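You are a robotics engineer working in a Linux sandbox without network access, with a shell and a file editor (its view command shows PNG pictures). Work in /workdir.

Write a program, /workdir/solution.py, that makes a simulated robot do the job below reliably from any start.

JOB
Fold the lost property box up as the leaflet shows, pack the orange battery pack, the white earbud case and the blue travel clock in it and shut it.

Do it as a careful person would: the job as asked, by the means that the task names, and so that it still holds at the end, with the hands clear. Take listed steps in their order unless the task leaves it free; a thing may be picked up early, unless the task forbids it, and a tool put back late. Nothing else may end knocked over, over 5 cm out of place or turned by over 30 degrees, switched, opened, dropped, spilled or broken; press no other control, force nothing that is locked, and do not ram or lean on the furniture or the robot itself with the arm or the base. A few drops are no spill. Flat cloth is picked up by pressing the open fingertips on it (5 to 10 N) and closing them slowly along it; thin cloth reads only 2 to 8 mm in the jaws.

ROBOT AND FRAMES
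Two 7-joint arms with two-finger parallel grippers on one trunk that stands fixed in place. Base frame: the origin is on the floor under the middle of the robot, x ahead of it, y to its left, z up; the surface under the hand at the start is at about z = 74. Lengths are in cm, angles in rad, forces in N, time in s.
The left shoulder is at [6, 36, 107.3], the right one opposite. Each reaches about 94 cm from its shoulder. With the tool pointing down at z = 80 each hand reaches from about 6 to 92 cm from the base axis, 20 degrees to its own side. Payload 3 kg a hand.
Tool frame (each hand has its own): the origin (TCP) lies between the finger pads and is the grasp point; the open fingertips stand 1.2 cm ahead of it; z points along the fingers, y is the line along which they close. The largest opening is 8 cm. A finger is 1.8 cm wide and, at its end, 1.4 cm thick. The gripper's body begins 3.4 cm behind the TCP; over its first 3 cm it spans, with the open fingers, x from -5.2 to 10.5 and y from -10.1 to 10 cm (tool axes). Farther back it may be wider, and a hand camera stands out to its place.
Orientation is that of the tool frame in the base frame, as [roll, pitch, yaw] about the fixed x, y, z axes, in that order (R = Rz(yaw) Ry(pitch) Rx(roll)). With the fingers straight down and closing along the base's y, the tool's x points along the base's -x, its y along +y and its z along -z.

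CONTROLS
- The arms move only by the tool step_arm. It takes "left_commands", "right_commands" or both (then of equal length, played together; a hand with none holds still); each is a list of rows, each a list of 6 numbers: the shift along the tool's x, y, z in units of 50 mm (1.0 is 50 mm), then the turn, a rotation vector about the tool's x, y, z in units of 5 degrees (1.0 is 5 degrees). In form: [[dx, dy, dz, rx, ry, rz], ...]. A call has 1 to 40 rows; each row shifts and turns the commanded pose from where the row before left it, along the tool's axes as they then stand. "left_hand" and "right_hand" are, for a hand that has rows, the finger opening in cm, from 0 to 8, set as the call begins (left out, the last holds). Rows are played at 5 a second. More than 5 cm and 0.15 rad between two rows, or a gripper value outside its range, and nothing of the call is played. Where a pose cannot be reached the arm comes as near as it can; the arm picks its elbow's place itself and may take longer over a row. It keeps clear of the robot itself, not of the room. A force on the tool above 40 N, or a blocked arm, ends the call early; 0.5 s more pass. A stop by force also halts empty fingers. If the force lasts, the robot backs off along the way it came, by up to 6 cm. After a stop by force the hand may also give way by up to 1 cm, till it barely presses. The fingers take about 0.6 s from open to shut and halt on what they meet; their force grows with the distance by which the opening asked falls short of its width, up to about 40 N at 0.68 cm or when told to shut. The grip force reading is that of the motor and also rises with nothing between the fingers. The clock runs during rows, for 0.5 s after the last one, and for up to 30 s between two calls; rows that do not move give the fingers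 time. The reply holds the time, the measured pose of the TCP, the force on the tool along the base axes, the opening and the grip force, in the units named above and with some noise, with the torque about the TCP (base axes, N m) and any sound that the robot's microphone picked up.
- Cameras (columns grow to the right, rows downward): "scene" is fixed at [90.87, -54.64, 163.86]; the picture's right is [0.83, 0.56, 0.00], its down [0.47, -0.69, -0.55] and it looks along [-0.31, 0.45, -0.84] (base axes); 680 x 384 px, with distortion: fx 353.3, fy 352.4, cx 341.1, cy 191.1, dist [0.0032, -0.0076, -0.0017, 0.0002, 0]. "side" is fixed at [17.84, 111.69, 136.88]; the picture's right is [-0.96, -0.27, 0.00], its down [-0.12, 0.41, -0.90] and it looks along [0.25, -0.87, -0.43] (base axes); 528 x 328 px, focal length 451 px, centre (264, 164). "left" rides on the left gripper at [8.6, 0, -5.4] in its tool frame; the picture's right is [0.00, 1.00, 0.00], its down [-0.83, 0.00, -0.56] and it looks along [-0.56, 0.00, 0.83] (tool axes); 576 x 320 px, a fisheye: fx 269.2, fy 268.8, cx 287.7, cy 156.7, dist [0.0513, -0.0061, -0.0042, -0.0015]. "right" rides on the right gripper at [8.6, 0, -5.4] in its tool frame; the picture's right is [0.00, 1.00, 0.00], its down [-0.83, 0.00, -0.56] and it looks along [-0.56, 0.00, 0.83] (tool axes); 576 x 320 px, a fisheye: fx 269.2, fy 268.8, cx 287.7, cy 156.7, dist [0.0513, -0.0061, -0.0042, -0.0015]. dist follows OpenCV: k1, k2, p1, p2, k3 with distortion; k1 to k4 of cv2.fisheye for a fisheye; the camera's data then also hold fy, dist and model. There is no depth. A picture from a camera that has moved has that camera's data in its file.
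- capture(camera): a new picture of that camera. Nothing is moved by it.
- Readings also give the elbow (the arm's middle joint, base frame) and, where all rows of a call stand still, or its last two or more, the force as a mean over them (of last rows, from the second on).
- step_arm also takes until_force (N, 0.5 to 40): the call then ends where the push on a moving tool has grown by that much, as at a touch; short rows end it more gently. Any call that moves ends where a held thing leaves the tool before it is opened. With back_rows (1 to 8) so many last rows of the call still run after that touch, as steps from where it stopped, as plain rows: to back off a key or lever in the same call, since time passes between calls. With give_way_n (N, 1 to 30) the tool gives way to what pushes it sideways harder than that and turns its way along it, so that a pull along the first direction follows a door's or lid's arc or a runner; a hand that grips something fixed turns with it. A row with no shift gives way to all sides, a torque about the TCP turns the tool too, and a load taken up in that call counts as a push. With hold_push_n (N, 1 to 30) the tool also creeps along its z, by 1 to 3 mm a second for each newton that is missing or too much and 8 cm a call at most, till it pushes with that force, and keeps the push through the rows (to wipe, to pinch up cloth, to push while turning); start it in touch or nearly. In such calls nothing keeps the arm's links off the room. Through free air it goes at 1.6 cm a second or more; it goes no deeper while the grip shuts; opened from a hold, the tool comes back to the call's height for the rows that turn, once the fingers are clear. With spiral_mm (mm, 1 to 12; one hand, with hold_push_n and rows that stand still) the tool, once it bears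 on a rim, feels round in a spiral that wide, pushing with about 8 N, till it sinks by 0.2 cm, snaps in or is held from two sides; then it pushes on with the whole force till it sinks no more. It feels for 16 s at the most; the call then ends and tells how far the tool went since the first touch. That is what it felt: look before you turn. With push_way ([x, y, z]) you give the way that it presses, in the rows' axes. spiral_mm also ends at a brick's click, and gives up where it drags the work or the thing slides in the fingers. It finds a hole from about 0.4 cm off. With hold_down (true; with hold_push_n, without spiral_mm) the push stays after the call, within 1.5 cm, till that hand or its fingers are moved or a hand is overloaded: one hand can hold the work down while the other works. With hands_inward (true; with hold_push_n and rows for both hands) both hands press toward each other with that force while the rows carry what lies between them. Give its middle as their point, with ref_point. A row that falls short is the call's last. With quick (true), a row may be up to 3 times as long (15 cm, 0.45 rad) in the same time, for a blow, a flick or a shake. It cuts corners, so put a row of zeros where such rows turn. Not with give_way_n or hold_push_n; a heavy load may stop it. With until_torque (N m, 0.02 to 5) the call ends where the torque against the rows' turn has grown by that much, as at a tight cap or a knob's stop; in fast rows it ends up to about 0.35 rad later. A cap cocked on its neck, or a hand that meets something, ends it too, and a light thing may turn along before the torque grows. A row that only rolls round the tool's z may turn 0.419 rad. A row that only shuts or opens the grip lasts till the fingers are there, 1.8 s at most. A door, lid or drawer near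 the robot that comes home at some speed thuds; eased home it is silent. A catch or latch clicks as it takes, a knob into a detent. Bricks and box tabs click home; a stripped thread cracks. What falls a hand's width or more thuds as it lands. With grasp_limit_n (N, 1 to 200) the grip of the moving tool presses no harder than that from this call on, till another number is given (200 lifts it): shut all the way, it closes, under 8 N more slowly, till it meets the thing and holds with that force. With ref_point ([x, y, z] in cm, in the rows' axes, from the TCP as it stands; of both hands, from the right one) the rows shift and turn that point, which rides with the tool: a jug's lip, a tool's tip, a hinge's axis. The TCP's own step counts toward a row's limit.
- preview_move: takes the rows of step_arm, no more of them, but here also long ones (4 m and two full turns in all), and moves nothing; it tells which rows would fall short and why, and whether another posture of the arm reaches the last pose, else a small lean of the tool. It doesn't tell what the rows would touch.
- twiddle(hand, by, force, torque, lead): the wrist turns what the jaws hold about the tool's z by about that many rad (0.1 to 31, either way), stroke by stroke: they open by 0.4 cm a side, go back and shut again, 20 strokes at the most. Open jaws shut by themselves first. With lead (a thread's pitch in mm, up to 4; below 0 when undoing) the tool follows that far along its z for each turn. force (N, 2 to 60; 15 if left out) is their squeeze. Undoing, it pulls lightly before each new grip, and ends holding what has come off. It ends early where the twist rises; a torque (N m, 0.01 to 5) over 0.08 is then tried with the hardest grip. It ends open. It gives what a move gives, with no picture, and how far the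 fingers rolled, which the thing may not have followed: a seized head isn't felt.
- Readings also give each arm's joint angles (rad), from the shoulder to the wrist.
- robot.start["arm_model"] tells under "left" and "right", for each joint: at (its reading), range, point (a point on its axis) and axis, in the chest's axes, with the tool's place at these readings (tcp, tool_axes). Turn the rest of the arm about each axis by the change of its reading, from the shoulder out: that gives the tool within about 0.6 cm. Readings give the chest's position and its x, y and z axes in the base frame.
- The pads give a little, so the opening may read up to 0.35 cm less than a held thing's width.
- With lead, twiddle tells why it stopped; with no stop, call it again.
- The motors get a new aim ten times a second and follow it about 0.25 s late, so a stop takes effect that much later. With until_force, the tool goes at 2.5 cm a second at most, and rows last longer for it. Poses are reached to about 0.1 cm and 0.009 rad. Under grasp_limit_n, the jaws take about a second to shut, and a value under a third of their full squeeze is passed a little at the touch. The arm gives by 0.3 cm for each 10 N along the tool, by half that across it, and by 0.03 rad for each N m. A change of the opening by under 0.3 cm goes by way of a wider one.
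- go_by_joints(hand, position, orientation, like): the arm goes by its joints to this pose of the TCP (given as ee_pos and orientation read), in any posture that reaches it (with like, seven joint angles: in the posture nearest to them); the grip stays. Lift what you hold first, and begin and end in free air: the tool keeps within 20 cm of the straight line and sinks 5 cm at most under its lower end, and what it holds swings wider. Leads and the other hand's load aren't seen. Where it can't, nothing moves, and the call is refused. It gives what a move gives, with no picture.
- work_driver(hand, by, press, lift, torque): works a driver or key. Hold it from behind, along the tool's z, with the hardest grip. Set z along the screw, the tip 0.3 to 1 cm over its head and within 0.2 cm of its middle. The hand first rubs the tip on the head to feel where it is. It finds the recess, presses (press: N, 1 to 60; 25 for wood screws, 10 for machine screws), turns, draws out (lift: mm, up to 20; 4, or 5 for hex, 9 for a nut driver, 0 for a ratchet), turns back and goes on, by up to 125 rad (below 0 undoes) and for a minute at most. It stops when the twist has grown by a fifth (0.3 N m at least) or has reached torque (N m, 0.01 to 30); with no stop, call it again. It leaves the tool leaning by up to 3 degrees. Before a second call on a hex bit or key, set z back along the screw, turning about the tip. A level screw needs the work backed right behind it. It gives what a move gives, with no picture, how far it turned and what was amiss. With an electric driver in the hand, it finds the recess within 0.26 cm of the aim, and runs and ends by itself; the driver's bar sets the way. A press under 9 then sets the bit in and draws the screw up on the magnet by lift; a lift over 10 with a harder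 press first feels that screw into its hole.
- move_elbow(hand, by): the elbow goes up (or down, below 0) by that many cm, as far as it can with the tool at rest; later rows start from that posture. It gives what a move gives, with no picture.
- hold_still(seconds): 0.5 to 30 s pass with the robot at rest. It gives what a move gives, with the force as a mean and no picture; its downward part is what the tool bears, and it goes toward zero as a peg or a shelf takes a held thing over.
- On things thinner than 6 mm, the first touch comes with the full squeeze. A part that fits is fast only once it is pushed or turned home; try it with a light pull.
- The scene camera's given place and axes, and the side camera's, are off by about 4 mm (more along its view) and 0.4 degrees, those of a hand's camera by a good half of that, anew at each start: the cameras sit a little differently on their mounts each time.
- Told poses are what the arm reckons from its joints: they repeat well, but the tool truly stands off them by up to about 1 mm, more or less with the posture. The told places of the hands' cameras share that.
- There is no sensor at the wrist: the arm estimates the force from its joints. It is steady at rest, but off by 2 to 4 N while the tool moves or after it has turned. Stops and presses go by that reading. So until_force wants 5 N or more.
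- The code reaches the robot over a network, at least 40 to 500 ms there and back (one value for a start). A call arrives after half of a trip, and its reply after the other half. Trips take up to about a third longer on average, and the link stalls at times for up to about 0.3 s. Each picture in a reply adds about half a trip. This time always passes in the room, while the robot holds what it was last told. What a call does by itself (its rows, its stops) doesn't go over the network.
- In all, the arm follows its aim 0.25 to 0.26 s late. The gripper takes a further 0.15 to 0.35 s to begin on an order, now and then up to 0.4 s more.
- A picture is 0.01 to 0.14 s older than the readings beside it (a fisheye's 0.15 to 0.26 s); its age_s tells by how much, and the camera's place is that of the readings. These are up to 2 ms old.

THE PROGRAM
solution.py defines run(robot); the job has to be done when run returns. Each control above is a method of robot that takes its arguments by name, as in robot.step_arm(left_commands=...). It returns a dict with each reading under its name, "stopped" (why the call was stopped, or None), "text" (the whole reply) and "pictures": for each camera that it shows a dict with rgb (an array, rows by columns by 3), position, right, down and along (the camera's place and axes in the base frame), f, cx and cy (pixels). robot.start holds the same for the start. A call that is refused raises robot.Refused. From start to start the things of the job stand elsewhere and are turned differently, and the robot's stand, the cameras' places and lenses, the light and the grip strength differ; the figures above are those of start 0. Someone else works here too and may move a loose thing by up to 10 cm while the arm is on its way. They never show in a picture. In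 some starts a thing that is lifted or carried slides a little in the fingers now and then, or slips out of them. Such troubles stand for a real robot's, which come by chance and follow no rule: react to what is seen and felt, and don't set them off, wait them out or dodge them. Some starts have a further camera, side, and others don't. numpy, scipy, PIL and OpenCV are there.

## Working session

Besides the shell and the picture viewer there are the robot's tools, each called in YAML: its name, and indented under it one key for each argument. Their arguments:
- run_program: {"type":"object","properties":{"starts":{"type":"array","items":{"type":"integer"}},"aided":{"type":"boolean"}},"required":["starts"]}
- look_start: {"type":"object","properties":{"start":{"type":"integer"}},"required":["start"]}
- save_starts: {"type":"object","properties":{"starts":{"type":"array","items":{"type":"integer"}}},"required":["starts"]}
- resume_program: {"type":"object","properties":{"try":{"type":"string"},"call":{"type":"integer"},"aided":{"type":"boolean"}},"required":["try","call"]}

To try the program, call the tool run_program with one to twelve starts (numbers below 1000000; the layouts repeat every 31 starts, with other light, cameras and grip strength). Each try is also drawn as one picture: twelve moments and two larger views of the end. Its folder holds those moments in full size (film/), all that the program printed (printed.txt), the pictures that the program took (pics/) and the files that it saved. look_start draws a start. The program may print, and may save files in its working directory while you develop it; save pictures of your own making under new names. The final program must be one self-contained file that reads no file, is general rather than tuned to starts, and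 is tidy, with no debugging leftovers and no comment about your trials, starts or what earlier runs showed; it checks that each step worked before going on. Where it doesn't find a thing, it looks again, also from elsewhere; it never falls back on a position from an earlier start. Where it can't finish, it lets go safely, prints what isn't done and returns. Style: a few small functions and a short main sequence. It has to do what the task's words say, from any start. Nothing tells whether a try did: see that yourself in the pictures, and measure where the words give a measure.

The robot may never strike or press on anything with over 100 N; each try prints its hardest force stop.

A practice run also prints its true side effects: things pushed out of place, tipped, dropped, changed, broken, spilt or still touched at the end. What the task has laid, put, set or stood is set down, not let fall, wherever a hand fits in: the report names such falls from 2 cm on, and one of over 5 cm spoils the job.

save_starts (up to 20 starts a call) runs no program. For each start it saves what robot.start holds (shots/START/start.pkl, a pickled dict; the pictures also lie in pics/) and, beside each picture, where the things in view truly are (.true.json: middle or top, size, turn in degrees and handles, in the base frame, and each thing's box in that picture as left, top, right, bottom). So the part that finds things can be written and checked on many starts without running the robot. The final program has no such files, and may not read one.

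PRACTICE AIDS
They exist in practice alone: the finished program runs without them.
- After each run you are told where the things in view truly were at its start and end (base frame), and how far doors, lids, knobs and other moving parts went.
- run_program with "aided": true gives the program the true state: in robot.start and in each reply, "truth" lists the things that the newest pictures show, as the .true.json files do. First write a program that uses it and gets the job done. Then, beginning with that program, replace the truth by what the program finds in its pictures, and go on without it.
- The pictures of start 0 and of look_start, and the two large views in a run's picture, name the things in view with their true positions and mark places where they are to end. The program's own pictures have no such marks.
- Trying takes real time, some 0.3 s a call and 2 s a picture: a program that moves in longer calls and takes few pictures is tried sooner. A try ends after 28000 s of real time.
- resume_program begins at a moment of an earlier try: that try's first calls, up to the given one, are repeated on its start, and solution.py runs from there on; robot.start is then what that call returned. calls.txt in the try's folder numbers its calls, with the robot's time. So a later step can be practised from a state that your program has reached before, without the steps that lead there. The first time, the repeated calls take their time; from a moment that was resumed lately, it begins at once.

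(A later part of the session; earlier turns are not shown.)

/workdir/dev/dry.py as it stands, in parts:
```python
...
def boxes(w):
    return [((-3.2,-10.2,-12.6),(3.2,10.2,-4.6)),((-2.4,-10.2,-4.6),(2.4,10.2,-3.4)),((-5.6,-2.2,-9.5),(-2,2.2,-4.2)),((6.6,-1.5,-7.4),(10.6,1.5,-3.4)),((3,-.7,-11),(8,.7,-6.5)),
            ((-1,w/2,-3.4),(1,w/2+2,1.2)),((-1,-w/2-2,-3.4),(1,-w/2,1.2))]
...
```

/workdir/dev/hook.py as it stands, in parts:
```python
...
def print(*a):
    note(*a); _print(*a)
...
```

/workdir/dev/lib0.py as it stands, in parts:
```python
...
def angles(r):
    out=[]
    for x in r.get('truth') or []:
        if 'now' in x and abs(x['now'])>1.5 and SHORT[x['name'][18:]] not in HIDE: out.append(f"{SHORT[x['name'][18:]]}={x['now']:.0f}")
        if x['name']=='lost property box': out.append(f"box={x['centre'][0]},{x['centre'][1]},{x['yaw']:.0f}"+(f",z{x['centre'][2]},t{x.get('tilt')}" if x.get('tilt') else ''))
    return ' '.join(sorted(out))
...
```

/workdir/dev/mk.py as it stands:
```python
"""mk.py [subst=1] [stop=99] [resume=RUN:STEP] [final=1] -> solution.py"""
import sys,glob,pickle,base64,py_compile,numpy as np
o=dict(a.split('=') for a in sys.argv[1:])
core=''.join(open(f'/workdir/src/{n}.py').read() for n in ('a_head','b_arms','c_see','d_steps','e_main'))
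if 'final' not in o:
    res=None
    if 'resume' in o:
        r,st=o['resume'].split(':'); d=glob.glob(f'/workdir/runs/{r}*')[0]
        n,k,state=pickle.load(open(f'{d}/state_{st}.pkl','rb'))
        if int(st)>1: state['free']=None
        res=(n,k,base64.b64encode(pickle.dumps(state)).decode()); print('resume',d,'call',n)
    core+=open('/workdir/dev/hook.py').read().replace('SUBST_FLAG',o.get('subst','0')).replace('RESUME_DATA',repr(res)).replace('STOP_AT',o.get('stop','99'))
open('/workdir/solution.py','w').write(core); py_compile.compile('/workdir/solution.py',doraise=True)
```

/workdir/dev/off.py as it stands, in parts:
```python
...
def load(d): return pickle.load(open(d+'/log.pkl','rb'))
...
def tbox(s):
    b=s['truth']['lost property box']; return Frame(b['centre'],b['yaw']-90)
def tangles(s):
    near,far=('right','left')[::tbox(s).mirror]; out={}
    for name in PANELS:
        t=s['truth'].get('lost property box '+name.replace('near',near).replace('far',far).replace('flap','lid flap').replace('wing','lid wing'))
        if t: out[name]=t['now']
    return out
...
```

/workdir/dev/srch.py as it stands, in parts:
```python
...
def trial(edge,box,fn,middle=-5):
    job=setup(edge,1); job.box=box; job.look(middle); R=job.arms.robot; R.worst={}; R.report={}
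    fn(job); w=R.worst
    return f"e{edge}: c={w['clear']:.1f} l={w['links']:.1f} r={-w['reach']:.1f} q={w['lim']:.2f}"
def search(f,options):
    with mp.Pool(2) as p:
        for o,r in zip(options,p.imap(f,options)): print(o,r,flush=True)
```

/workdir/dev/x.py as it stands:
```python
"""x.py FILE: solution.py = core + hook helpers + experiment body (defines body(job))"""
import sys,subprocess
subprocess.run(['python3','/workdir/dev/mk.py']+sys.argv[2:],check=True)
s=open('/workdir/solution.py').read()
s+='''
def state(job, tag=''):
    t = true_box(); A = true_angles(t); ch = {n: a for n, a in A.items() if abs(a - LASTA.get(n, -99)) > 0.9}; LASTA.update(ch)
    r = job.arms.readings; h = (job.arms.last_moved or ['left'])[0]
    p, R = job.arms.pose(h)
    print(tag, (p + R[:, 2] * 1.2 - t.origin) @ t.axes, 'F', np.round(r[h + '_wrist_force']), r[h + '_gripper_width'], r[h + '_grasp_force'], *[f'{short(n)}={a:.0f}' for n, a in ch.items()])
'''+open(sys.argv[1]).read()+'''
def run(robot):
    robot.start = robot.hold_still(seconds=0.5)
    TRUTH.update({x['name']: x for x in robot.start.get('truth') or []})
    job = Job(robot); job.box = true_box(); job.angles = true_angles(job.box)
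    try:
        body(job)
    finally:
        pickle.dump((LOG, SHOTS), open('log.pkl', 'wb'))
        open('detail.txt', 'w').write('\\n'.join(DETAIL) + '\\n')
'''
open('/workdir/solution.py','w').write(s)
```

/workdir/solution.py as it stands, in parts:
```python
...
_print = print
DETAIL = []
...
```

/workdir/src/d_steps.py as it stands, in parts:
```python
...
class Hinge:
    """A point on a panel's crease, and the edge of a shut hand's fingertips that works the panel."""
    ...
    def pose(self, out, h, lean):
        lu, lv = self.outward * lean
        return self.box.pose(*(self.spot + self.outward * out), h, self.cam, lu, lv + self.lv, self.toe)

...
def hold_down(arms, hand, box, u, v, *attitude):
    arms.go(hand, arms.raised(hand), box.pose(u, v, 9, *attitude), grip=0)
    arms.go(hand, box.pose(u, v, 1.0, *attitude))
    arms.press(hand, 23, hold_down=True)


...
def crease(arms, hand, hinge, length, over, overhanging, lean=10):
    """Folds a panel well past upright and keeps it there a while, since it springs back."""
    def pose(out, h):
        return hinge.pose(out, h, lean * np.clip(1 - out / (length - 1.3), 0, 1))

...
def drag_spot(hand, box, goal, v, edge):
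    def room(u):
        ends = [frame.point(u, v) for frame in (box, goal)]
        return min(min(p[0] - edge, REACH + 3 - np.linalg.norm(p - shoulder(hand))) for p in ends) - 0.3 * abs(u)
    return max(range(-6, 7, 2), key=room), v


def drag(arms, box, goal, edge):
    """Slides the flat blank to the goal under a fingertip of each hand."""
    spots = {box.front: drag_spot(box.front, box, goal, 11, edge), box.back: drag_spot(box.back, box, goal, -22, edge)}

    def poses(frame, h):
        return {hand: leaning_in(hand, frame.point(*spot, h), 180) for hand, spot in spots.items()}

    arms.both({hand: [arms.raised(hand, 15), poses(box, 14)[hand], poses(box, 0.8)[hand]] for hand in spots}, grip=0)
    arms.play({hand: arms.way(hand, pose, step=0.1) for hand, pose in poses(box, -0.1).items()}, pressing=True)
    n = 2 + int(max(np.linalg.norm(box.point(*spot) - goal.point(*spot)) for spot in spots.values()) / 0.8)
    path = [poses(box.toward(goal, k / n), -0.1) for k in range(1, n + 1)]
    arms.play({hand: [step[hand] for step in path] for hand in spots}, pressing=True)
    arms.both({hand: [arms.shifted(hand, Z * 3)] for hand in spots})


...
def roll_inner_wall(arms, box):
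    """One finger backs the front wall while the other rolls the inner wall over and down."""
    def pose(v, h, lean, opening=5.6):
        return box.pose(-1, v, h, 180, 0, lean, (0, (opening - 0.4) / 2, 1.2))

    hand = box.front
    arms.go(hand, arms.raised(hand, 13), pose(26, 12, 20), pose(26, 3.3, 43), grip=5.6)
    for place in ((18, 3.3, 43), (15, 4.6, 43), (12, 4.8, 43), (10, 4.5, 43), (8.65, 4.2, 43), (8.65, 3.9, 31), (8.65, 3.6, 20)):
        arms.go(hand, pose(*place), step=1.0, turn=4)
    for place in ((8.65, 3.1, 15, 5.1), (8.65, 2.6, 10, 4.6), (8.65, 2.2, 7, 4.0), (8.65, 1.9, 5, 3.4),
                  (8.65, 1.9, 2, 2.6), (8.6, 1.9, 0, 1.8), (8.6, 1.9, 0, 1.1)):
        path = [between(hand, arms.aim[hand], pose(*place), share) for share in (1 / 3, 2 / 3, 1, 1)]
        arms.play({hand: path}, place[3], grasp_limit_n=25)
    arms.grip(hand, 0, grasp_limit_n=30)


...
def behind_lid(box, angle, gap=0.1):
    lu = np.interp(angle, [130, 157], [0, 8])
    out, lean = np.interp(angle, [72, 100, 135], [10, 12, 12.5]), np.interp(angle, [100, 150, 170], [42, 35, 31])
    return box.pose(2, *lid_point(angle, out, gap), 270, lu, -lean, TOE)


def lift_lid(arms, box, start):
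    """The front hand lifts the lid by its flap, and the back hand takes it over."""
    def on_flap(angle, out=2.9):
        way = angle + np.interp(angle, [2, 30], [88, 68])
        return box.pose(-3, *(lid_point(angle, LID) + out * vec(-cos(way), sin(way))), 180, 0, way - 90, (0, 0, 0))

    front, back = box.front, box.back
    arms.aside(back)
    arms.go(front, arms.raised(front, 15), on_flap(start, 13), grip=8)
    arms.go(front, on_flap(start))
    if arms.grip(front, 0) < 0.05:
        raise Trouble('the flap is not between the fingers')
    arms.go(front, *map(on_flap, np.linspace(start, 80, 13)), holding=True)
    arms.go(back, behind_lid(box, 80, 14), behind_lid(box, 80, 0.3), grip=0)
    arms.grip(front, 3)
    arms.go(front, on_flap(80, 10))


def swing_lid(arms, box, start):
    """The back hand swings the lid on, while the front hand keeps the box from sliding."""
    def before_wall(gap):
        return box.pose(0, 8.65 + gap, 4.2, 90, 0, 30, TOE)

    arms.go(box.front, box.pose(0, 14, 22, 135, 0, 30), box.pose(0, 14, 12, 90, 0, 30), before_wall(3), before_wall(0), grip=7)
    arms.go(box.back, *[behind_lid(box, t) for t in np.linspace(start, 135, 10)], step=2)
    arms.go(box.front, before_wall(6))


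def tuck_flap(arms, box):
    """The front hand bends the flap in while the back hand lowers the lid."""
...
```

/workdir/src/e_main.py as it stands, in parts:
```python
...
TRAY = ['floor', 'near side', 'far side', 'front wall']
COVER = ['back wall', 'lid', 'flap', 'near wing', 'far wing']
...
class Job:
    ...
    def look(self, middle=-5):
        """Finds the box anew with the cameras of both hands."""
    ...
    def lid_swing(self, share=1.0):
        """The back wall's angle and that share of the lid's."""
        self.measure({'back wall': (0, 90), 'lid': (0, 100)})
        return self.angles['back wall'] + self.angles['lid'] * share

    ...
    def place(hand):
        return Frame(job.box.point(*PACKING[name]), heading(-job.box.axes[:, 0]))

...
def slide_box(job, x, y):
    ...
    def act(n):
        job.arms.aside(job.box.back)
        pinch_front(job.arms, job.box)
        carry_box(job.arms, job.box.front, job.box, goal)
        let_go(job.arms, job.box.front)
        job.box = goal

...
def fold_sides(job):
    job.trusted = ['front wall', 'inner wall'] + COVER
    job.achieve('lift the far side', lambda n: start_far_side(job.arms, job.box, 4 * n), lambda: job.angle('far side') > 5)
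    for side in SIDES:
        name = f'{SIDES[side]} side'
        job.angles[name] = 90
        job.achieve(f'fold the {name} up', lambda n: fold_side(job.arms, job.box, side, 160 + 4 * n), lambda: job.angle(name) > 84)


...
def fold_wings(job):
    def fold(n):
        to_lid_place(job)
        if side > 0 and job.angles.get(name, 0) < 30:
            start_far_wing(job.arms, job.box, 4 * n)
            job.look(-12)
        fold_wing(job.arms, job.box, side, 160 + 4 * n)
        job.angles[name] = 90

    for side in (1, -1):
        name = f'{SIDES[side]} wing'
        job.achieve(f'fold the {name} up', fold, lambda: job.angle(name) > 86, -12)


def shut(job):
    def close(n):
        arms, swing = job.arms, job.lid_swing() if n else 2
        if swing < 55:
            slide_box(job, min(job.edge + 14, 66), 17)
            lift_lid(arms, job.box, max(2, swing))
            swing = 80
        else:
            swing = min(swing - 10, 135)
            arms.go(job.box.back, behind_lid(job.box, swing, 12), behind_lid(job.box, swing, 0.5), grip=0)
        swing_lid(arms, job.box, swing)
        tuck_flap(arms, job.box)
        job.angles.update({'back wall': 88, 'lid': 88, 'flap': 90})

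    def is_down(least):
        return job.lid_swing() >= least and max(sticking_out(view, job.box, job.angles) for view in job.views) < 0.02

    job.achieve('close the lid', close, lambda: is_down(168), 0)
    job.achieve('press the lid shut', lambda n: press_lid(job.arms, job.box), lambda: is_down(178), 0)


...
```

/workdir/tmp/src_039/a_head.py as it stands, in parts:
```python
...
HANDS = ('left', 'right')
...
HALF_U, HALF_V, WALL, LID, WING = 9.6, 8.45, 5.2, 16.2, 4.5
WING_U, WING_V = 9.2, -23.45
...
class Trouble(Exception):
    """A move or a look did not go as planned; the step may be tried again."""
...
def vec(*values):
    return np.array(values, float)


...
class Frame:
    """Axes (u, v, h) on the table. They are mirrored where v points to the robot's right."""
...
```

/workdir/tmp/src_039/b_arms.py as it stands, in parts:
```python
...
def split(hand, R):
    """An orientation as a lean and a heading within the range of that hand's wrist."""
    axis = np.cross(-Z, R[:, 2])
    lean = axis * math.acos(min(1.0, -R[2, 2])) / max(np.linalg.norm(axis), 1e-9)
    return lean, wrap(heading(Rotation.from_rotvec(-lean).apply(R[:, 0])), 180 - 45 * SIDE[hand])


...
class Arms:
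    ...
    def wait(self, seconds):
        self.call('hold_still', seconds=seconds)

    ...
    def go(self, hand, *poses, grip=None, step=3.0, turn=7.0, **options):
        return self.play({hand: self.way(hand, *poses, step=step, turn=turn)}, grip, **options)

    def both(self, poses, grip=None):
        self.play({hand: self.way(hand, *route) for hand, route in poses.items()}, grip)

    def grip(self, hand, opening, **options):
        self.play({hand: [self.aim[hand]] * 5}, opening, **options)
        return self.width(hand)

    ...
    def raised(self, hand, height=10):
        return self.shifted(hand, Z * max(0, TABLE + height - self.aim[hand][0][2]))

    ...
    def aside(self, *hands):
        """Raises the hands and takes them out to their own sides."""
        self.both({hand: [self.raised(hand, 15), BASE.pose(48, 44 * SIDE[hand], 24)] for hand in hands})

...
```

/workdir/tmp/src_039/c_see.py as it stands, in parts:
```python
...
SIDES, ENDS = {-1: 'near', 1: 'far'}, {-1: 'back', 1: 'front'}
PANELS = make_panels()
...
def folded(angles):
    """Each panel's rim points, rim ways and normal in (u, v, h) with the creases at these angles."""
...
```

```bash
cd /workdir && cat > dev/hist.py <<'E'
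"""hist.py RUN 'panel,panel' [min change]: how some creases changed, by step"""
exec(open('/workdir/dev/off.py').read())
def short(n): return ''.join(w[0] for w in n.split()).upper() if ' ' in n else n
names=sys.argv[2].split(','); th=float(sys.argv[3]) if len(sys.argv)>3 else 1.5
a,b=(int(sys.argv[4]),int(sys.argv[5])) if len(sys.argv)>5 else (0,9999)
for d in sorted(glob.glob(f'runs/{sys.argv[1]}*')):
    L,S=load(d); T={}; last={}; out=d[5:]+':'; tg=None
    for n,tag,name,args,r in L:
        T.update({x['name']:x for x in r.get('truth') or []})
        if 'lost property box' not in T or not a<=n<=b: continue
        A=tangles({'truth':T}); ch={k:A[k] for k in names if k in A and abs(A[k]-last.get(k,0))>th}; last.update(ch)
        if ch:
            t=tag.split('/')[-1][:9]
            out+=(f' |{n} {t}' if t!=tg else ''); tg=t; out+=' '+','.join(f"{short(k) if len(names)>1 else ''}{v:.0f}" for k,v in ch.items())
    print(out)
E
python3 dev/hist.py 041 'near side' 1.2 100 270; python3 dev/hist.py 041_start67 'wall top' 1.2 250 600;  python3 dev/hist.py 041_start69 'wall top' 1.2 250 600; python3 dev/lg.py 041_start67 208 228 | cut -c1-150
```

```text
041_start64: |100 fold_side 89 |137 pinch 85 |198 roll_inne 81 82 85 88 90
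041_start67: |100 ease_up 1 |113 crease 83 148 153 89 |162 pinch 85 |224 roll_inne 83 84 85 87 88 |254 press_tab 89
041_start68: |100 ease_up 1 |112 crease 82 148 153 89 |161 pinch 85 |223 roll_inne 82 85 88 90
041_start69: |110 start_far 6 1 |126 crease 81 148 151 88 |175 pinch 85 |237 roll_inne 82 85 88 90
041_start70: |106 start_far 6 1 |122 crease 80 148 153 90 |174 pinch 85 |238 roll_inne 83 86 88 90
041_start71: |103 start_far 6 1 |119 crease 82 149 156 90 |168 pinch 85 |231 roll_inne 82 86 88 90
041_start67: |250 press_tab 86 88 |256 let_go 87 86 84 |306 fold_flap 82 |310 let_go 80 |326 start_far 79 |329 let_go 77 76 75
041_start69: |250 roll_inne 75 |255 press_tab 89 |292 let_go 87 86
208 look l[ 0.66 12.11 22.34] F[-2  1  0] w=8.01 r[  0.81 -21.83  22.46] F[ 1  1 -2] w=7.94 FW=0 WT=0 IW=0 BW=-0 lid=0 flap=0 NS=85 NW=0 NBE=92 NFE=82
210 untwist l[ 0.64 12.09 22.39] F[-1  2  0] w=8.01 r[  0.8  -21.84  22.46] F[ 0 -2 -1] w=7.94  
211 aside l[-9.7  46.81 23.94] F[-1  0  0] w=8.01  
212 pinch r[ 9.74 -5.7   8.97] F[3 1 1] w=4.44  
213 pinch r[ 9.7  -5.7   3.23] F[3 2 0] w=4.44  
214 pinch r[ 9.69 -5.71  3.23] F[3 3 0] w=0.17 FS=90 B=[56.1 -3.1],88 
215 scoop l[ 7.22 23.04  2.27] F[6 3 5] w=0.0  
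216 scoop r[ 8.42 -5.73  8.95] F[3 1 0] w=0.17  
217 scoop l[ 7.69 19.05  2.19] F[6 7 4] w=0.0  
218 scoop r[ 9.71 -5.75  3.31] F[2 0 2] w=0.17 FW=14 WT=7 IW=7 B=[56.  -3.2],89 
219 raise_front_wa l[7.09 9.14 9.12] F[6 4 4] w=0.0 FW=86 NFE=89 FFE=89 B=[56.1 -3.1],88 
220 raise_front_wa l[7.24 9.13 9.11] F[6 3 4] w=0.0 r[ 9.65 -5.82  3.25] F[ 5 -1 -1] w=0.17 WT=6 IW=6 B=[56.1 -3.2],89 
221 raise_front_wa l[ 7.41 18.39  8.8 ] F[6 3 3] w=0.0 FW=46 WT=1 IW=1 NFE=82 FFE=87 B=[56.1 -3.2],89 
222 roll_inner_wal l[-0.56 24.29  5.11] F[-1  0  1] w=5.63  
223 roll_inner_wal l[-0.66 16.65  5.26] F[-1  3  3] w=5.63 FW=30 WT=26 IW=29 B=[56.2 -3.4],89 
224 roll_inner_wal l[-0.7  13.16  6.37] F[-1  1  2] w=5.63 FW=49 IW=37 NS=83 B=[56.1 -3.2],89 
225 roll_inner_wal l[-0.65 10.34  6.4 ] F[-2  0  1] w=5.63 FW=66 NFE=85 FFE=88 B=[56.  -3.2],89 
226 roll_inner_wal l[-0.69  8.24  6.24] F[-1  1  1] w=5.63 FW=85 WT=22 IW=32 NFE=89 B=[56.  -3.2],89 
227 roll_inner_wal l[-0.77  7.04  5.99] F[-1  2  1] w=5.63 FW=90 WT=24 IW=33 NFE=93 FFE=90 B=[56.1 -3.2],89 
228 roll_inner_wal l[-0.63  6.48  5.26] F[0 0 2] w=5.63 WT=32 IW=45 B=[56.  -3.1],89 
```

```bash
cd /workdir && cat > tmp/t9.py <<'E'
exec(open('/workdir/dev/off.py').read())
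for d in [d for a in sys.argv[1:] for d in sorted(glob.glob(f'runs/{a}*'))]:
    L,S=load(d); T={}; out=d[5:]+':'
    for n,tag,name,args,r in L:
        T.update({x['name']:x for x in r.get('truth') or []})
        if 'roll_inner' in tag and 'stopped in' not in (r['stopped'] or ''):
            A=tangles({'truth':T}); out+=f" {A['front wall']:.0f}/{A['wall top']:.0f}/{A['inner wall']:.0f}/{A['near side']:.0f}"
    print(' '.join(out.split()[:11]))
E
python3 tmp/t9.py 038 039 041; python3 dev/lg.py 041_start68 221 228 | cut -c1-150
```

```text
038_start1: 46/1/1/85 58/1/1/85 78/2/2/82 90/10/9/82 91/28/13/82 91/43/13/83 90/60/14/85 90/78/12/88 89/94/12/90 89/99/19/90
038_start12: 46/1/1/85 59/2/2/85 79/2/2/82 90/10/9/82 91/28/14/82 91/42/13/83 90/62/14/86 90/79/12/88 88/93/12/89 89/100/19/90
038_start18: 46/1/1/85 60/1/1/85 80/2/2/83 90/11/10/83 91/30/13/83 91/43/13/83 90/62/14/86 90/79/12/88 87/94/11/90 88/93/27/90
038_start3: 45/1/1/85 57/2/2/85 78/2/2/83 90/9/8/83 91/28/13/83 91/42/13/83 91/56/18/85 90/75/17/88 88/90/16/89 88/99/21/90
039_start25: 46/1/1/85 58/1/1/85 78/2/2/82 90/9/8/82 91/25/14/82 91/42/13/83 90/61/14/85 90/79/12/88 88/95/12/90 88/99/21/90
039_start26: 47/1/1/85 60/1/1/85 80/2/2/82 90/11/9/82 91/29/13/82 91/42/14/83 90/61/13/86 90/79/12/88 89/95/10/90 89/99/19/90
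039_start3: 46/1/1/85 58/1/1/85 78/2/2/82 90/9/8/82 91/27/14/82 91/42/13/83 90/62/13/86 90/79/11/88 88/96/11/90 89/100/20/90
039_start4: 46/1/1/85 60/1/1/85 79/2/2/81 90/11/9/81 91/30/13/81 91/43/13/83 91/62/13/86 90/79/12/88 90/94/11/90 88/99/21/90
041_start64: 44/4/1/85 56/4/2/85 77/5/2/81 90/11/7/81 91/27/14/81 91/40/13/82 90/60/14/85 90/80/12/88 88/94/12/90 88/99/22/90
041_start67: 45/1/1/85 30/26/29/85 49/27/37/83 66/26/38/82 85/22/32/82 90/24/33/82 90/32/45/82 90/34/60/83 89/31/80/84 89/30/93/85
041_start68: 46/1/1/85 59/1/1/85 79/2/2/82 90/10/9/82 91/28/13/82 91/43/13/83 90/60/14/85 90/79/12/88 88/94/12/90 88/99/20/90
041_start69: 47/1/1/85 60/1/1/85 79/2/2/82 90/10/9/82 91/29/13/82 91/42/13/83 91/60/14/85 90/78/13/88 89/93/12/90 88/99/21/90
041_start70: 46/1/1/85 59/1/1/85 80/2/2/83 90/10/9/83 91/30/13/83 91/45/12/83 90/61/14/86 90/79/12/88 88/94/12/90 88/99/22/90
041_start71: 46/1/1/85 58/1/1/85 78/2/2/82 90/10/9/82 91/28/13/82 91/42/13/83 90/60/15/86 90/77/14/88 90/93/12/90 90/102/19/90
221 roll_inner_wal l[-1.15 24.11  5.08] F[ 0 -1  1] w=5.62 FW=46 WT=1 IW=1 BW=0 lid=-0 flap=0 NS=85 NW=0 NBE=89 NFE=82 FS=90 FW=1 FBE=92 FFE=88 B=[55.
222 roll_inner_wal l[-1.22 16.1   5.01] F[0 2 0] w=5.6 FW=59 NFE=83 B=[55.5 -3.1],85 
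223 roll_inner_wal l[-1.15 13.06  6.44] F[-1  1 -1] w=5.6 FW=79 WT=2 NS=82 NFE=88 FFE=89 B=[55.5 -3.1],85 
224 roll_inner_wal l[-0.84 10.29  6.5 ] F[-1  1 -1] w=5.6 FW=90 WT=10 IW=9 NFE=91 B=[55.4 -3.2],86 
225 roll_inner_wal l[-0.8   8.39  6.35] F[0 3 0] w=5.6 WT=28 IW=13 NFE=93 FFE=90 B=[55.4 -3.3],86 
226 roll_inner_wal l[-0.88  6.94  5.96] F[0 2 2] w=5.6 WT=43 NS=83 NFE=95 FFE=95 B=[55.4 -3.3],86 
227 roll_inner_wal l[-0.81  6.56  5.31] F[-1  0  2] w=5.62 WT=60 NS=85 FFE=92 B=[55.4 -3.3],86 
228 roll_inner_wal l[-1.02  6.33  4.44] F[2 1 3] w=5.62 WT=79 NS=88 FFE=90 B=[55.4 -3.2],85 
```

```bash
cd /workdir && cat > tmp/t10.py <<'E'
exec(open('/workdir/dev/off.py').read())
for d in [d for a in sys.argv[1:] for d in sorted(glob.glob(f'runs/{a}*'))]:
    L,S=load(d); T={}; print(d); k=0
    for n,tag,name,args,r in L:
        T.update({x['name']:x for x in r.get('truth') or []})
        if tag.endswith('drag') and k<3:
            k+=1; b=tbox({'truth':T})
            print('  ',n,len(args['left_commands']),*[f"{h[0]} {vec(*r[h+'_ee_pos'])} F{vec(*r[h+'_wrist_force']).round()}" for h in HANDS],b.origin[:2],round(b.course),(r['stopped'] or '')[:30])
E
python3 tmp/t10.py 039_start3 041_start69 041_start70 041_start71
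```

```text
runs/039_start3
   33 14 l [63.4  31.67 75.95] F[ 0. -0. -0.] r [63.25 -1.67 76.04] F[ 0. -1. -1.] [58.8 19.8] -264 
   34 10 l [63.43 31.56 75.48] F[-3.  1.  6.] r [63.14 -1.68 75.41] F[-0. -2.  5.] [58.8 19.8] -264 
   35 35 l [52.29 12.07 75.47] F[-0.  0.  3.] r [ 48.56 -20.77  75.41] F[-1. -2.  3.] [48.7  2.8] -269 stopped in row 33 (left hand):
runs/041_start69
   56 13 l [72.31 26.55 76.02] F[-1. -1.  0.] r [72.19 -6.62 76.11] F[ 0. -0. -0.] [69.7 15.1] -263 
   57 11 l [72.38 26.56 75.43] F[-2.  0.  6.] r [72.29 -6.71 75.45] F[-3. -1.  6.] [69.7 15.1] -263 
   58 33 l [59.3   7.71 75.42] F[0. 2. 4.] r [ 55.45 -25.14  75.45] F[-1.  0. -2.] [56.6 -2.3] -267 stopped in row 33 (left hand):
runs/041_start70
   47 14 l [67.26 25.5  76.03] F[-2.  2.  0.] r [67.72 -7.69 76.03] F[-1.  0.  1.] [63.1 13.8] -263 
   48 10 l [67.28 25.51 75.54] F[-6.  1.  8.] r [67.62 -7.61 75.52] F[0. 1. 7.] [63.1 13.8] -263 
   49 30 l [55.86  8.84 75.5 ] F[ 0.  3. 11.] r [ 51.81 -24.02  75.47] F[ 2.  4. 10.] [51.8 -1.1] -267 
runs/041_start71
   54 14 l [72.66 22.8  75.96] F[-0. -1.  2.] r [68.54 -9.95 76.01] F[ 0.  1. -1.] [69.  12.4] 79 
   55 10 l [72.68 22.81 75.5 ] F[-2.  0.  8.] r [68.64 -9.99 75.41] F[-4. -2.  5.] [69.1 12.4] 79 
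   56 29 l [56.57  7.69 75.47] F[2. 4. 9.] r [ 58.48 -25.24  75.43] F[2. 2. 6.] [56.5 -1.6] 89 
```

```bash
cd /workdir && python3 - <<'E'
def sub(f,a,b):
    s=open(f).read(); assert s.count(a)==1,(f,a,s.count(a)); open(f,'w').write(s.replace(a,b))
D,M='src/d_steps.py','src/e_main.py'
sub(D,"pose(26, 12, 20), pose(26, 3.3, 43), grip=5.6)","pose(26, 12, 20), pose(26, 2.5, 43), grip=5.6)")
sub(D,"for place in ((18, 3.3, 43), (15","for place in ((18, 2.5, 43), (15")
sub(D,"drag_spot(box.front, box, goal, 11, edge), box.back: drag_spot(box.back, box, goal, -22, edge)","drag_spot(box.front, box, goal, 5.5, edge), box.back: drag_spot(box.back, box, goal, -25.5, edge)")
sub(M,"    for side in (1, -1):\n        name = f'{SIDES[side]} wing'","    for side in SIDES:\n        name = f'{SIDES[side]} wing'")
sub(D,'''def swing_lid(arms''','''def get_behind_lid(arms, box, angle):
    arms.aside(box.back)
    arms.grip(box.back, 0)
    arms.go(box.back, behind_lid(box, 80, 14), behind_lid(box, angle, 4), behind_lid(box, angle, 0.5))


def swing_lid(arms''')
s=open(M).read(); a=s.index('def shut('); b=s.index('    def is_down')
s=s[:a]+'''def shut(job):
    def resting_swing():
        job.arms.wait(6)
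        job.look(0)
        return job.lid_swing()

    def close(n):
        arms, swing = job.arms, resting_swing() if n else 2
        if swing < 90:
            slide_box(job, min(job.edge + 14, 66), 17)
            lift_lid(arms, job.box, np.clip(swing, 2, 78))
        else:
            get_behind_lid(arms, job.box, 80)
        swing_lid(arms, job.box)
        tuck_flap(arms, job.box)
        job.angles.update({'back wall': 88, 'lid': 88, 'flap': 90})

'''+s[b:]
open(M,'w').write(s)
sub(D,'''def get_behind_lid(arms, box, angle):
    arms.aside(box.back)
    arms.grip(box.back, 0)
    arms.go(box.back, behind_lid(box, 80, 14), behind_lid(box, angle, 4), behind_lid(box, angle, 0.5))
''','''def get_behind_lid(arms, box):
    arms.go(box.back, behind_lid(box, 80, 14), behind_lid(box, 80, 0.3), grip=0)
''')
sub(D,"    arms.go(back, behind_lid(box, 80, 14), behind_lid(box, 80, 0.3), grip=0)\n    arms.grip(front, 3)","    get_behind_lid(arms, box)\n    arms.grip(front, 3)")
sub(D,"def swing_lid(arms, box, start):","def swing_lid(arms, box):")
sub(D,"np.linspace(start, 135, 10)","np.linspace(80, 135, 10)")
sub(M,"            get_behind_lid(arms, job.box, 80)\n","            arms.aside(job.box.back)\n            get_behind_lid(arms, job.box)\n")
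E
sed -i "s/^Job.lid_swing=.*/Job.lid_swing=lambda j,s=1:33/" dev/dryrun.py
(timeout 500 python3 dev/dryrun.py 35 1 bring_blank fold_front fold_wings & timeout 500 python3 dev/dryrun.py 55 1 bring_blank fold_front fold_wings; wait) 2>&1 | cut -c1-170; python3 dev/lg.py 041_start68 440 470 | cut -c1-140
```

```text
== edge 55 1
== edge 35 1
  roll the front wall over links=1.66 (1, (2, 2))/4 @fold_front:1296/roll_inner_wall:820
440 look l[ 0.53 12.09 22.37] F[1 0 0] w=8.0 r[  0.52 -21.94  22.41] F[-1  2  0] w=7.96 FW=90 WT=87 IW=92 BW=1 lid=0 flap=68 NS=89 NW=93 NBE
442 look l[ 0.53 12.09 22.37] F[ 1  0 -1] w=8.0 r[  0.52 -21.94  22.41] F[-1  2  0] w=7.96  
444 aside r[-11.04 -60.98  24.05] F[0 1 0] w=7.96  
445 lift_lid l[ -2.98 -29.76  12.73] F[ 2 -1  0] w=8.0  
446 lift_lid l[ -2.94 -29.82   2.51] F[ 1 -1  0] w=8.0  
447 lift_lid l[ -2.94 -29.91   2.54] F[1 0 0] w=0.16 flap=90 B=[59.1 17. ],90 
448 lift_lid l[ -2.94 -13.2   21.56] F[ 2 -1  0] w=0.16 BW=61 lid=14 flap=73 B=[59.1 17.8],90 
449 lift_lid r[  2.12 -14.65  14.43] F[-1  0 -1] w=0.0  
450 lift_lid l[ -2.97 -13.22  21.44] F[1 0 1] w=2.96 BW=62 lid=12 flap=70 B=[59.1 17.8],90 
451 lift_lid l[-2.95 -7.15 25.3 ] F[0 0 0] w=2.96  
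452 swing_lid l[-0.03  9.33  3.8 ] F[ 1 -1  2] w=6.96 lid=10 B=[59.1 17.1],90 
453 swing_lid r[ 2.02 -0.52 13.69] F[-3  0  0] w=0.0 lid=44 B=[59.1 17.1],90 
454 swing_lid l[ 0.29 15.33  3.78] F[ 0 -3  2] w=6.96 BW=90 B=[59.1 17.1],91 
455 tuck_flap l[-1.06 16.62  9.41] F[ 1 -3  2] w=0.0  
456 tuck_flap r[1.97 2.06 9.79] F[-1  0  0] w=0.0 lid=69 FW=88 B=[59.1 17.1],91 
457 tuck_flap l[-1.33  6.99  8.02] F[-1 -1  3] w=0.0 lid=74 flap=117 B=[59.1 17. ],91 
458 tuck_flap l[-1.33  8.14  6.42] F[ 0 -1  0] w=0.0 r[1.92 3.26 7.98] F[-2 -1  3] w=0.0 lid=82 flap=99 B=[59.4 16.6],92 
459 tuck_flap l[-1.04 20.23 12.45] F[ 1 -4  3] w=0.0 BW=87 lid=84 flap=92 B=[59.4 16.6],92 
460 tuck_flap r[1.74 3.48 6.74] F[-2  1 -1] w=0.0 lid=89 flap=90 B=[59.4 16.6],92 
461 ease_up r[1.7  3.46 9.31] F[-2  2 -2] w=0.0  
462 ease_up r[ 1.75  3.43 10.87] F[-1  1 -2] w=0.0  
463 look l[-1.05 20.21 14.04] F[-1 -2  4] w=0.0 r[ 1.72  3.45 13.99] F[-2  1 -2] w=0.0  
464 look l[ 0.96 17.36 22.43] F[ 2  0 -1] w=7.98 r[ -0.22 -16.61  22.55] F[0 3 1] w=8.0 FBE=90 B=[59.4 16.6],92 
465 look l[ 0.95 17.36 22.45] F[1 0 0] w=7.98 r[ -0.22 -16.6   22.53] F[0 2 1] w=8.0  
467 look l[ 0.94 17.36 22.44] F[1 0 0] w=7.98 r[ -0.22 -16.6   22.53] F[0 2 1] w=8.0  
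469 untwist l[ 1.   17.37 22.44] F[ 0 -1 -1] w=7.98 r[ -0.21 -16.62  22.52] F[-1  2  0] w=8.0  
470 press_lid l[0.14 5.66 9.02] F[ 0 -2  2] w=0.0  
```

```bash
cd /workdir && cat > tmp/x2.py <<'E'
def body(job):
    global lift_lid, slide_box
    job.edge = 45; job.trusted = TRAY; job.arms.last_moved = [job.box.back]
    job.angles.update({'back wall': 0, 'lid': 1, 'flap': 68, 'near wing': 93, 'far wing': 93})
    job.angles.update({name: 90 for name in PANELS if name not in COVER + ['floor']})
    real = slide_box
    def broken(*a):
        global slide_box
        slide_box = real
        raise Trouble('made up')
    slide_box = broken
    shut(job)
    print(*DETAIL[-14:], sep='\n') if False else _print('\n'.join(DETAIL))
E
python3 dev/x.py tmp/x2.py
```

```text
(no output)
```

resume_program:
  try: "041_start68"
  call: 457
  aided: true

```text
start 68: the program crashed; ended at 1165 s after 61 calls; force stops 2, the hardest at 44 N; side effects: none; picture: runs/042_start68/film.png
truly, at the start (base frame, cm): lost property box middle [65.6, -2.9, 74.1], turned 178.0 degrees; orange battery pack middle [66.9, -49.6, 75.0], turned -17.0 degrees; lost property box inside top [65.6, -3.1, 74.2], turned 178.0 degrees; white earbud case middle [71.8, -37.5, 75.3], turned 125.0 degrees; blue travel clock middle [62.4, 25.5, 74.9], turned -118.0 degrees; lost property box right front ear middle [53.9, 8.7, 74.1], turned to -0.0 degrees (shut 90.0, open 0.0); lost property box wall top middle [66.1, 11.0, 74.1], turned to -0.0 degrees (shut 90.0, open 0.0); lost property box front wall middle [66.0, 8.1, 74.1], turned to -0.0 degrees (shut 90.0, open 0.0); lost property box inner wall middle [66.3, 13.8, 74.1], turned to -0.0 degrees (shut 90.0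, open 0.0); lost property box right side middle [53.4, -2.4, 74.1], turned to -0.0 degrees (shut 90.0, open 0.0); lost property box lid flap middle [64.3, -35.0, 74.1], turned to -0.0 degrees (shut 90.0, open 0.0); lost property box right lid wing middle [53.4, -24.6, 74.1], turned to 0.0 degrees (shut 90.0, open 0.0); lost property box lid middle [64.7, -24.7, 74.1], turned to 0.0 degrees (shut 90.0, open 0.0); lost property box left front ear middle [78.2, 7.7, 74.1], turned to -0.0 degrees (shut 90.0, open 0.0); lost property box right back ear middle [53.0, -13.4, 74.1], turned to 0.0 degrees (shut 90.0, open 0.0); lost property box left side middle [77.8, -3.4, 74.1], turned to 0.0 degrees (shut 90.0, open 0.0)
truly, at the end (base frame, cm): lost property box middle [61.1, 17.2, 74.1], turned -173.0 degrees; orange battery pack middle [61.0, 13.0, 75.2], turned 5.0 degrees; lost property box inside top [61.1, 17.1, 74.2], turned -173.0 degrees; white earbud case middle [64.7, 18.8, 75.3], turned -175.0 degrees; blue travel clock middle [56.7, 18.3, 75.1], turned -83.0 degrees; lost property box lid flap middle [62.2, 8.1, 94.9], turned to 69.2 degrees (shut 90.0, open 0.0); lost property box lid middle [62.5, 5.7, 86.1], turned to 43.4 degrees (shut 90.0, open 0.0); lost property box left lid wing middle [71.6, 8.9, 86.4], turned to 85.4 degrees (shut 90.0, open 0.0); lost property box right lid wing middle [52.9, 6.7, 86.4], turned to 85.5 degrees (shut 90.0, open 0.0); lost property box wall top middle [60.1, 25.4, 79.3], turned to 86.9 degrees (shut 90.0, open 0.0); lost property box front wall middle [60.1, 25.7, 76.7], turned to 89.5 degrees (shut 90.0, open 0.0); lost property box inner wall middle [60.2, 25.2, 76.8], turned to 92.3 degrees (shut 90.0, open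 0.0); lost property box back wall middle [62.3, 7.1, 76.1], turned to 48.8 degrees (shut 90.0, open 0.0); lost property box left front ear middle [66.8, 26.2, 76.7], turned to 89.6 degrees (shut 90.0, open 0.0); lost property box right front ear middle [53.5, 24.6, 76.7], turned to 89.6 degrees (shut 90.0, open 0.0); lost property box left back ear middle [68.9, 10.0, 76.7], turned to 92.6 degrees (shut 90.0, open 0.0)
truly, parts that move: lost property box right front ear turns from 90 (shut) to 0 (open) degrees: -0 at the start, -35.9 to 140.6 on the way, 89.6 at the end; lost property box wall top turns from 90 (shut) to 0 (open) degrees: -0 at the start, -0 to 99.6 on the way, 86.9 at the end; lost property box front wall turns from 90 (shut) to 0 (open) degrees: -0 at the start, -0.8 to 90.6 on the way, 89.5 at the end; lost property box inner wall turns from 90 (shut) to 0 (open) degrees: -0 at the start, -0 to 101.4 on the way, 92.3 at the end; lost property box right side turns from 90 (shut) to 0 (open) degrees: -0 at the start, -0 to 152.8 on the way, 89.1 at the end; lost property box lid flap turns from 90 (shut) to 0 (open) degrees: -0 at the start, -0.5 to 119.4 on the way, 69.2 at the end; lost property box right lid wing turns from 90 (shut) to 0 (open) degrees: 0 at the start, 0 to 158.2 on the way, 85.5 at the end; lost property box lid turns from 90 (shut) to 0 (open) degrees: 0 at the start, -1.1 to 74.9 on the way, 43.4 at the end
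close the lid: made up
  !![24] body/shut/close/swing_lid: stopped in row 28 (right hand): the force on the tool passed its limit at 42 N (the readings are from after the stop); the commanded pose is now the m
close the lid: stopped in row 28 (right hand): the force on the tool passed its limit at 42 N (the readings are from after the stop); the commanded pose is now the measured one
  !![48] body/shut/close/swing_lid: stopped in row 28 (right hand): the force on the tool passed its limit at 44 N (the readings are from after the stop); the commanded pose is now the m
close the lid: stopped in row 28 (right hand): the force on the tool passed its limit at 44 N (the readings are from after the stop); the commanded pose is now the measured one
Traceback (most recent call last):
  File "solution.py", line 1517, in run
    body(job)
    ~~~~^^^^^
  File "solution.py", line 1509, in body
    shut(job)
    ~~~~^^^^^
  File "solution.py", line 1359, in shut
    job.achieve('close the lid', close, lambda: is_down(168), 0)
    ~~~~~~~~~~~^^^^^^^^^^^^^^^^^^^^^^^^^^^^^^^^^^^^^^^^^^^^^^^^^
  File "solution.py", line 1037, in achieve
    raise Unfinished(f'could not {what}')
<run_path>.Unfinished: could not close the lid
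```

```bash
cd /workdir && grep -v '!!' runs/042_start68/detail.txt | cut -c1-140; python3 dev/lg.py 042_start68 1 40 | grep -v " look" | cut -c1-150; python3 dev/hist.py 041_start7 'far wing,near wing,lid' 1.2 440 600; python3 dev/hist.py 039 'far wing,near wing,lid' 1.2 420 600
```

```text
close the lid: made up
[13] body/shut box=[61.1 15.6],96 err=[-0.03 -0.13],0.2 FW=90 WT=87 IW=92 BW=49 lid=44 flap=70 NS=89 NW=93 NBE=89 NFE=90 FS=90 FW=88 FBE=89 
    back wall: 46 (49) lid: 47 (44)
[20] body/shut/close/resting_swing box=[61.1 15.6],96 err=[ 0.31 -0.02],-0.0
    back wall: 47 (49) lid: 45 (44)
close the lid: stopped in row 28 (right hand): the force on the tool passed its limit at 42 N (the readings are from after the stop); the co
[37] body/shut box=[61.3 16.3],97 err=[0.27 0.07],-0.4 NW=89 FW=86 FBE=93
    back wall: 45 (49) lid: 47 (43)
[44] body/shut/close/resting_swing box=[61.3 16.3],97 err=[0.29 0.05],-0.4
    back wall: 46 (49) lid: 46 (43)
close the lid: stopped in row 28 (right hand): the force on the tool passed its limit at 44 N (the readings are from after the stop); the co
[60] body/shut box=[61.1 17.2],97 err=[0.27 0.01],-0.1 NW=86 NBE=92
    back wall: 46 (49) lid: 46 (43)
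1 back_off r[1.06 2.86 9.83] F[-3 -1  1] w=2.48 FW=90 WT=87 IW=92 lid=74 flap=93 NS=89 NW=93 NFE=90 FS=90 FW=88 FFE=90 B=[60.5 16.2],99 
2 back_off r[ 1.2   0.12 13.86] F[-1  0 -2] w=2.5 BW=86 flap=90 B=[60.5 16.2],99 
3 back_off r[ 1.18  0.17 14.02] F[-1  0 -1] w=2.5  
4 back_off l[-2.52  8.58  8.01] F[ 0 -3  3] w=2.5 lid=72 flap=83 B=[61.1 15.6],96 
5 back_off l[-2.91 11.62 11.91] F[ 0 -2  3] w=2.5 BW=83 lid=57 flap=70 B=[61.1 15.6],96 
6 back_off l[-2.97 11.54 14.16] F[ 0 -3  3] w=2.5  
13 untwist l[ 0.27 18.55 22.43] F[ 1 -1  0] w=8.0 r[ -2.73 -15.44  22.38] F[0 1 1] w=8.0  
14 resting_swing l[ 0.26 18.55 22.42] F[1 0 0] w=8.0 r[ -2.74 -15.44  22.38] F[0 1 2] w=8.0  
21 aside r[-19.21 -57.92  24.09] F[0 1 0] w=8.0  
22 get_behind_lid r[  2.42 -13.84  14.55] F[-2  1 -1] w=0.0  
23 swing_lid l[0.26 9.41 3.75] F[-1 -3  2] w=7.0  
24 swing_lid r[ 2.39 -2.92 15.92] F[-1 -1  1] w=0.0 lid=51 NW=90 FW=86 B=[61.6 16.7],98 stopped in row 28 (right hand): the forc
25 back_off r[ 2.91 -2.66 15.93] F[-1 -1  0] w=2.5  
26 back_off r[ 2.76 -5.6  19.64] F[-2  0 -2] w=2.5 lid=50 B=[61.3 16.4],96 
27 back_off r[ 2.79 -5.59 19.68] F[-2  0 -2] w=2.5  
28 back_off l[0.39 9.54 3.74] F[ 0 -3  2] w=7.9  
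29 back_off l[ 0.39 12.03  8.13] F[ 0 -3  1] w=7.9  
30 back_off l[ 0.34 12.03 13.84] F[ 0 -3  2] w=7.9 BW=60 FBE=93 B=[61.3 16.3],97 
37 untwist l[ 0.97 16.3  22.36] F[ 1 -1  1] w=7.9 r[  0.29 -17.71  22.41] F[0 1 1] w=7.96  
38 resting_swing l[ 0.98 16.31 22.36] F[1 0 1] w=7.9 r[  0.28 -17.7   22.37] F[1 1 1] w=7.96  
041_start70: |440 move_thin FW89,NW94,lid-2 |465 lift_lid lid11 lid9 |469 swing_lid lid7 lid44 |473 tuck_flap lid69 lid73 lid80 lid84 lid90 |489 press_lid lid93
041_start71: |440 look FW86,NW92 |481 lift_lid lid12 lid11 lid10 |486 swing_lid lid44 |489 tuck_flap FW88,lid69 lid74 lid82 lid85 lid89 |505 press_lid lid93
039_start25: |420 move_thin FW95,NW89,lid2 |447 lift_lid lid18 lid16 |452 swing_lid lid44 |455 tuck_flap lid69 lid74 lid80 lid84 lid90 |469 press_lid lid92
039_start26: |420 pick FW94,NW87 |471 lift_lid lid15 lid13 |475 swing_lid lid11 lid45 |479 tuck_flap lid69 lid72 lid81 lid84 NW88,lid89 |493 press_lid lid92
039_start3: |420 look FW93,NW91 |461 lift_lid lid14 lid11 |465 swing_lid lid9 lid44 |469 tuck_flap lid69 lid71 lid81 lid84 lid89 |485 press_lid lid93
039_start4: |420 back_off FW9
```

```bash
cd /workdir && cat dev/srch.py; python3 dev/hist.py 039_start2 'near wing,near side,near back ear' 0.8 322 370;python3 dev/hist.py 039_start3 'near wing,near side,near back ear' 0.8 338 380; python3 dev/lg.py 039_start25 338 350 | cut -c1-120
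```

```text
import itertools, multiprocessing as mp
exec(open('/workdir/dev/dryrun.py').read().split("if __name__")[0])
def trial(edge,box,fn,middle=-5):
    job=setup(edge,1); job.box=box; job.look(middle); R=job.arms.robot; R.worst={}; R.report={}
    fn(job); w=R.worst
    return f"e{edge}: c={w['clear']:.1f} l={w['links']:.1f} r={-w['reach']:.1f} q={w['lim']:.2f}"
def search(f,options):
    with mp.Pool(2) as p:
        for o,r in zip(options,p.imap(f,options)): print(o,r,flush=True)
039_start25: |322 fold_wing NS89,NBE92 |327 crease NW81 NW157 NW92 |342 hold_down NW89
039_start26: |322 look NW92,NS89,NBE92 |330 hold_down NW87
039_start3: |338 hold_down NS90,NBE92 |341 crease NW87 NW157 NW92 |357 hold_down NW91
339 fold_wing l[ -6.48 -10.43  12.9 ] F[-1  1  3] w=8.01 r[ 13.12 -35.39  14.03] F[ 0 -2  0] w=7.94 FW=90 WT=85 IW=94 BW
340 hold_down l[ -6.49 -16.15   9.03] F[-2  1  2] w=0.0  
341 hold_down l[ -6.43 -16.1    0.97] F[-2  1  4] w=0.0  
342 hold_down l[ -6.41 -16.15   0.36] F[-6  4 21] w=0.0 lid=0 NW=89 B=[59.6 16. ],91 
343 crease r[ 15.59 -26.3    0.44] F[ 1 -1  0] w=0.0  
344 crease r[ 10.4 -26.2   3.3] F[ 3 -1  1] w=0.0 FW=85 B=[59.8 15.8],91 
345 crease r[  6.85 -26.14   1.04] F[3 0 2] w=0.0 FW=162 B=[59.8 15.8],91 
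346 crease l[ -6.61 -16.     0.35] F[-7  2 23] w=0.0 r[  6.87 -26.14   1.07] F[3 0 2] w=0.0  
347 crease r[ 13.14 -26.09  10.07] F[ 0 -1 -1] w=0.0 FW=95 B=[59.8 15.8],91 
348 ease_up l[ -6.34 -16.12   1.94] F[-1  1  2] w=0.0 lid=2 B=[59.8 15.9],90 
349 ease_up l[ -6.34 -16.06  10.83] F[-3  0  2] w=0.0  
350 look l[ -6.37 -16.13  13.82] F[-1  1  2] w=0.0 r[ 13.65 -26.04  13.72] F[ 0 -1  0] w=0.0  
```

```bash
cd /workdir && cat > tmp/s1.py <<'E'
exec(open('/workdir/dev/srch.py').read())
def card_clear(box,pose,ang):
    sh=folded(ang); out=[]
    for n in ('near wing','near side','near back ear','far back ear'):
        P=box.place(sh[n][0]); P=P[P[:,2]>74.6]; L=(P-pose[0])@pose[1]; d=np.full(len(P),99.)
        for lo,hi in dry.boxes(0.0):
            e=np.maximum(np.array(lo)-L,L-np.array(hi)); d=np.minimum(d,np.linalg.norm(np.maximum(e,0),axis=1)+np.minimum(e.max(1),0))
        out.append(d.min())
    return np.array(out).round(1)
def f(o):
    def fn(job):
        arms,box=job.arms,job.box; front,back=box.front,box.back; side=1; cam=180
        arms.both({back: [arms.raised(back, 13), box.pose(13 * side, WING_V - 12, 14, cam)],front: [arms.raised(front, 13), box.pose(-6.5 * side, WING_V + 13, 13, 110)]})
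        hold_down(arms, front, box, *o)
        crease(arms, back, Hinge(box, WING_U * side, WING_V - 3, 90 - 90 * side, cam, -3), WING, 160, side < 0, 16 - 3 * side)
    ang={n:90 for n in PANELS if n not in COVER+['floor']}; ang['near wing']=94
    b=Frame((45,26),90)
    return [trial(e,Frame((e+10,y),90),fn,-12) for e,y in ((35,26),(55,14))], card_clear(b,b.pose(o[0],o[1],0.2,*o[2:]),ang)
search(f,[(-6.5,-16.1,110,-10,5),(-5.8,-15.3,110,-8,3),(-5.5,-15.2,110,-6,0),(-5.8,-15.2,120,-8,0),(-5.5,-15.2,100,-8,0),(-5.5,-15.2,120,-5,3),(-6,-15,130,-5,3),(-5.5,-15,140,-5,3)])
E
time python3 tmp/s1.py
```

```text
(-6.5, -16.1, 110, -10, 5) (['e35: c=2.6 l=6.5 r=0.0 q=0.24', 'e55: c=2.6 l=4.9 r=0.0 q=0.46'], array([ 0. , -1. , -1. ,  3.3]))
(-5.8, -15.3, 110, -8, 3) (['e35: c=2.4 l=5.5 r=0.0 q=0.26', 'e55: c=2.4 l=3.8 r=0.0 q=0.46'], array([ 0.3, -1.4, -0.8,  2.3]))
(-5.5, -15.2, 110, -6, 0) (['e35: c=2.0 l=4.0 r=0.0 q=0.26', 'e55: c=2.0 l=2.2 r=0.0 q=0.46'], array([ 0.2, -0.9, -0.7,  2.2]))
(-5.8, -15.2, 120, -8, 0) (['e35: c=3.9 l=4.7 r=0.0 q=0.26', 'e55: c=3.9 l=3.1 r=0.0 q=0.46'], array([-0.2, -0.7, -0.7,  2.8]))
(-5.5, -15.2, 100, -8, 0) (['e35: c=1.0 l=4.5 r=0.0 q=0.26', 'e55: c=1.0 l=2.9 r=0.0 q=0.46'], array([ 0.4,  0.1, -0.6,  3.4]))
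(-5.5, -15.2, 120, -5, 3) (['e35: c=4.0 l=4.8 r=0.0 q=0.26', 'e55: c=4.0 l=2.7 r=0.0 q=0.46'], array([ 0.1, -1. , -1. ,  1.8]))
(-6, -15, 130, -5, 3) (['e35: c=5.5 l=5.2 r=0.0 q=0.26', 'e55: c=5.5 l=3.2 r=0.0 q=0.46'], array([0.2, 0.2, 0.2, 2.1]))
(-5.5, -15, 140, -5, 3) (['e35: c=5.5 l=4.9 r=0.0 q=0.26', 'e55: c=5.5 l=2.9 r=0.0 q=0.46'], array([0.2, 1.1, 0.5, 1.6]))
real	0m3.274s
user	0m6.019s
sys	0m0.072s
```

```bash
cd /workdir && sed -i 's/^search(f,.*/search(f,[(-6,-15.2,140,-3,6),(-6,-15.2,140,-5,8),(-6,-15.2,150,-5,6),(-6,-15.3,145,-4,7),(-6,-15.5,150,-2,6),(-5.8,-15.4,155,-5,6),(-6,-15.5,160,-5,6)])/' tmp/s1.py && python3 tmp/s1.py
```

```text
(-6, -15.2, 140, -3, 6) (['e35: c=5.7 l=5.6 r=0.0 q=0.26', 'e55: c=5.7 l=3.4 r=0.0 q=0.46'], array([0.5, 1.3, 0. , 1.6]))
(-6, -15.2, 140, -5, 8) (['e35: c=5.9 l=6.7 r=0.0 q=0.26', 'e55: c=5.9 l=4.5 r=0.0 q=0.46'], array([ 0.6,  1.3, -0.1,  1.8]))
(-6, -15.2, 150, -5, 6) (['e35: c=5.9 l=6.0 r=0.0 q=0.26', 'e55: c=5.9 l=3.9 r=0.0 q=0.46'], array([ 0.4,  2.6, -0.4,  3. ]))
(-6, -15.3, 145, -4, 7) (['e35: c=5.9 l=6.1 r=0.0 q=0.26', 'e55: c=5.9 l=3.9 r=0.0 q=0.46'], array([ 0.5,  1.9, -0.3,  2.3]))
(-6, -15.5, 150, -2, 6) (['e35: c=5.5 l=5.2 r=0.0 q=0.26', 'e55: c=5.5 l=2.9 r=0.0 q=0.46'], array([ 0.5,  2.6, -0.4,  2.5]))
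(-5.8, -15.4, 155, -5, 6) (['e35: c=5.0 l=5.8 r=0.0 q=0.26', 'e55: c=5.0 l=3.6 r=0.0 q=0.46'], array([ 0.4,  2.6, -0.5,  3.5]))
(-6, -15.5, 160, -5, 6) (['e35: c=4.4 l=5.8 r=0.0 q=0.26', 'e55: c=4.4 l=3.7 r=0.0 q=0.46'], array([ 0.4,  2. , -0.5,  4.4]))
```

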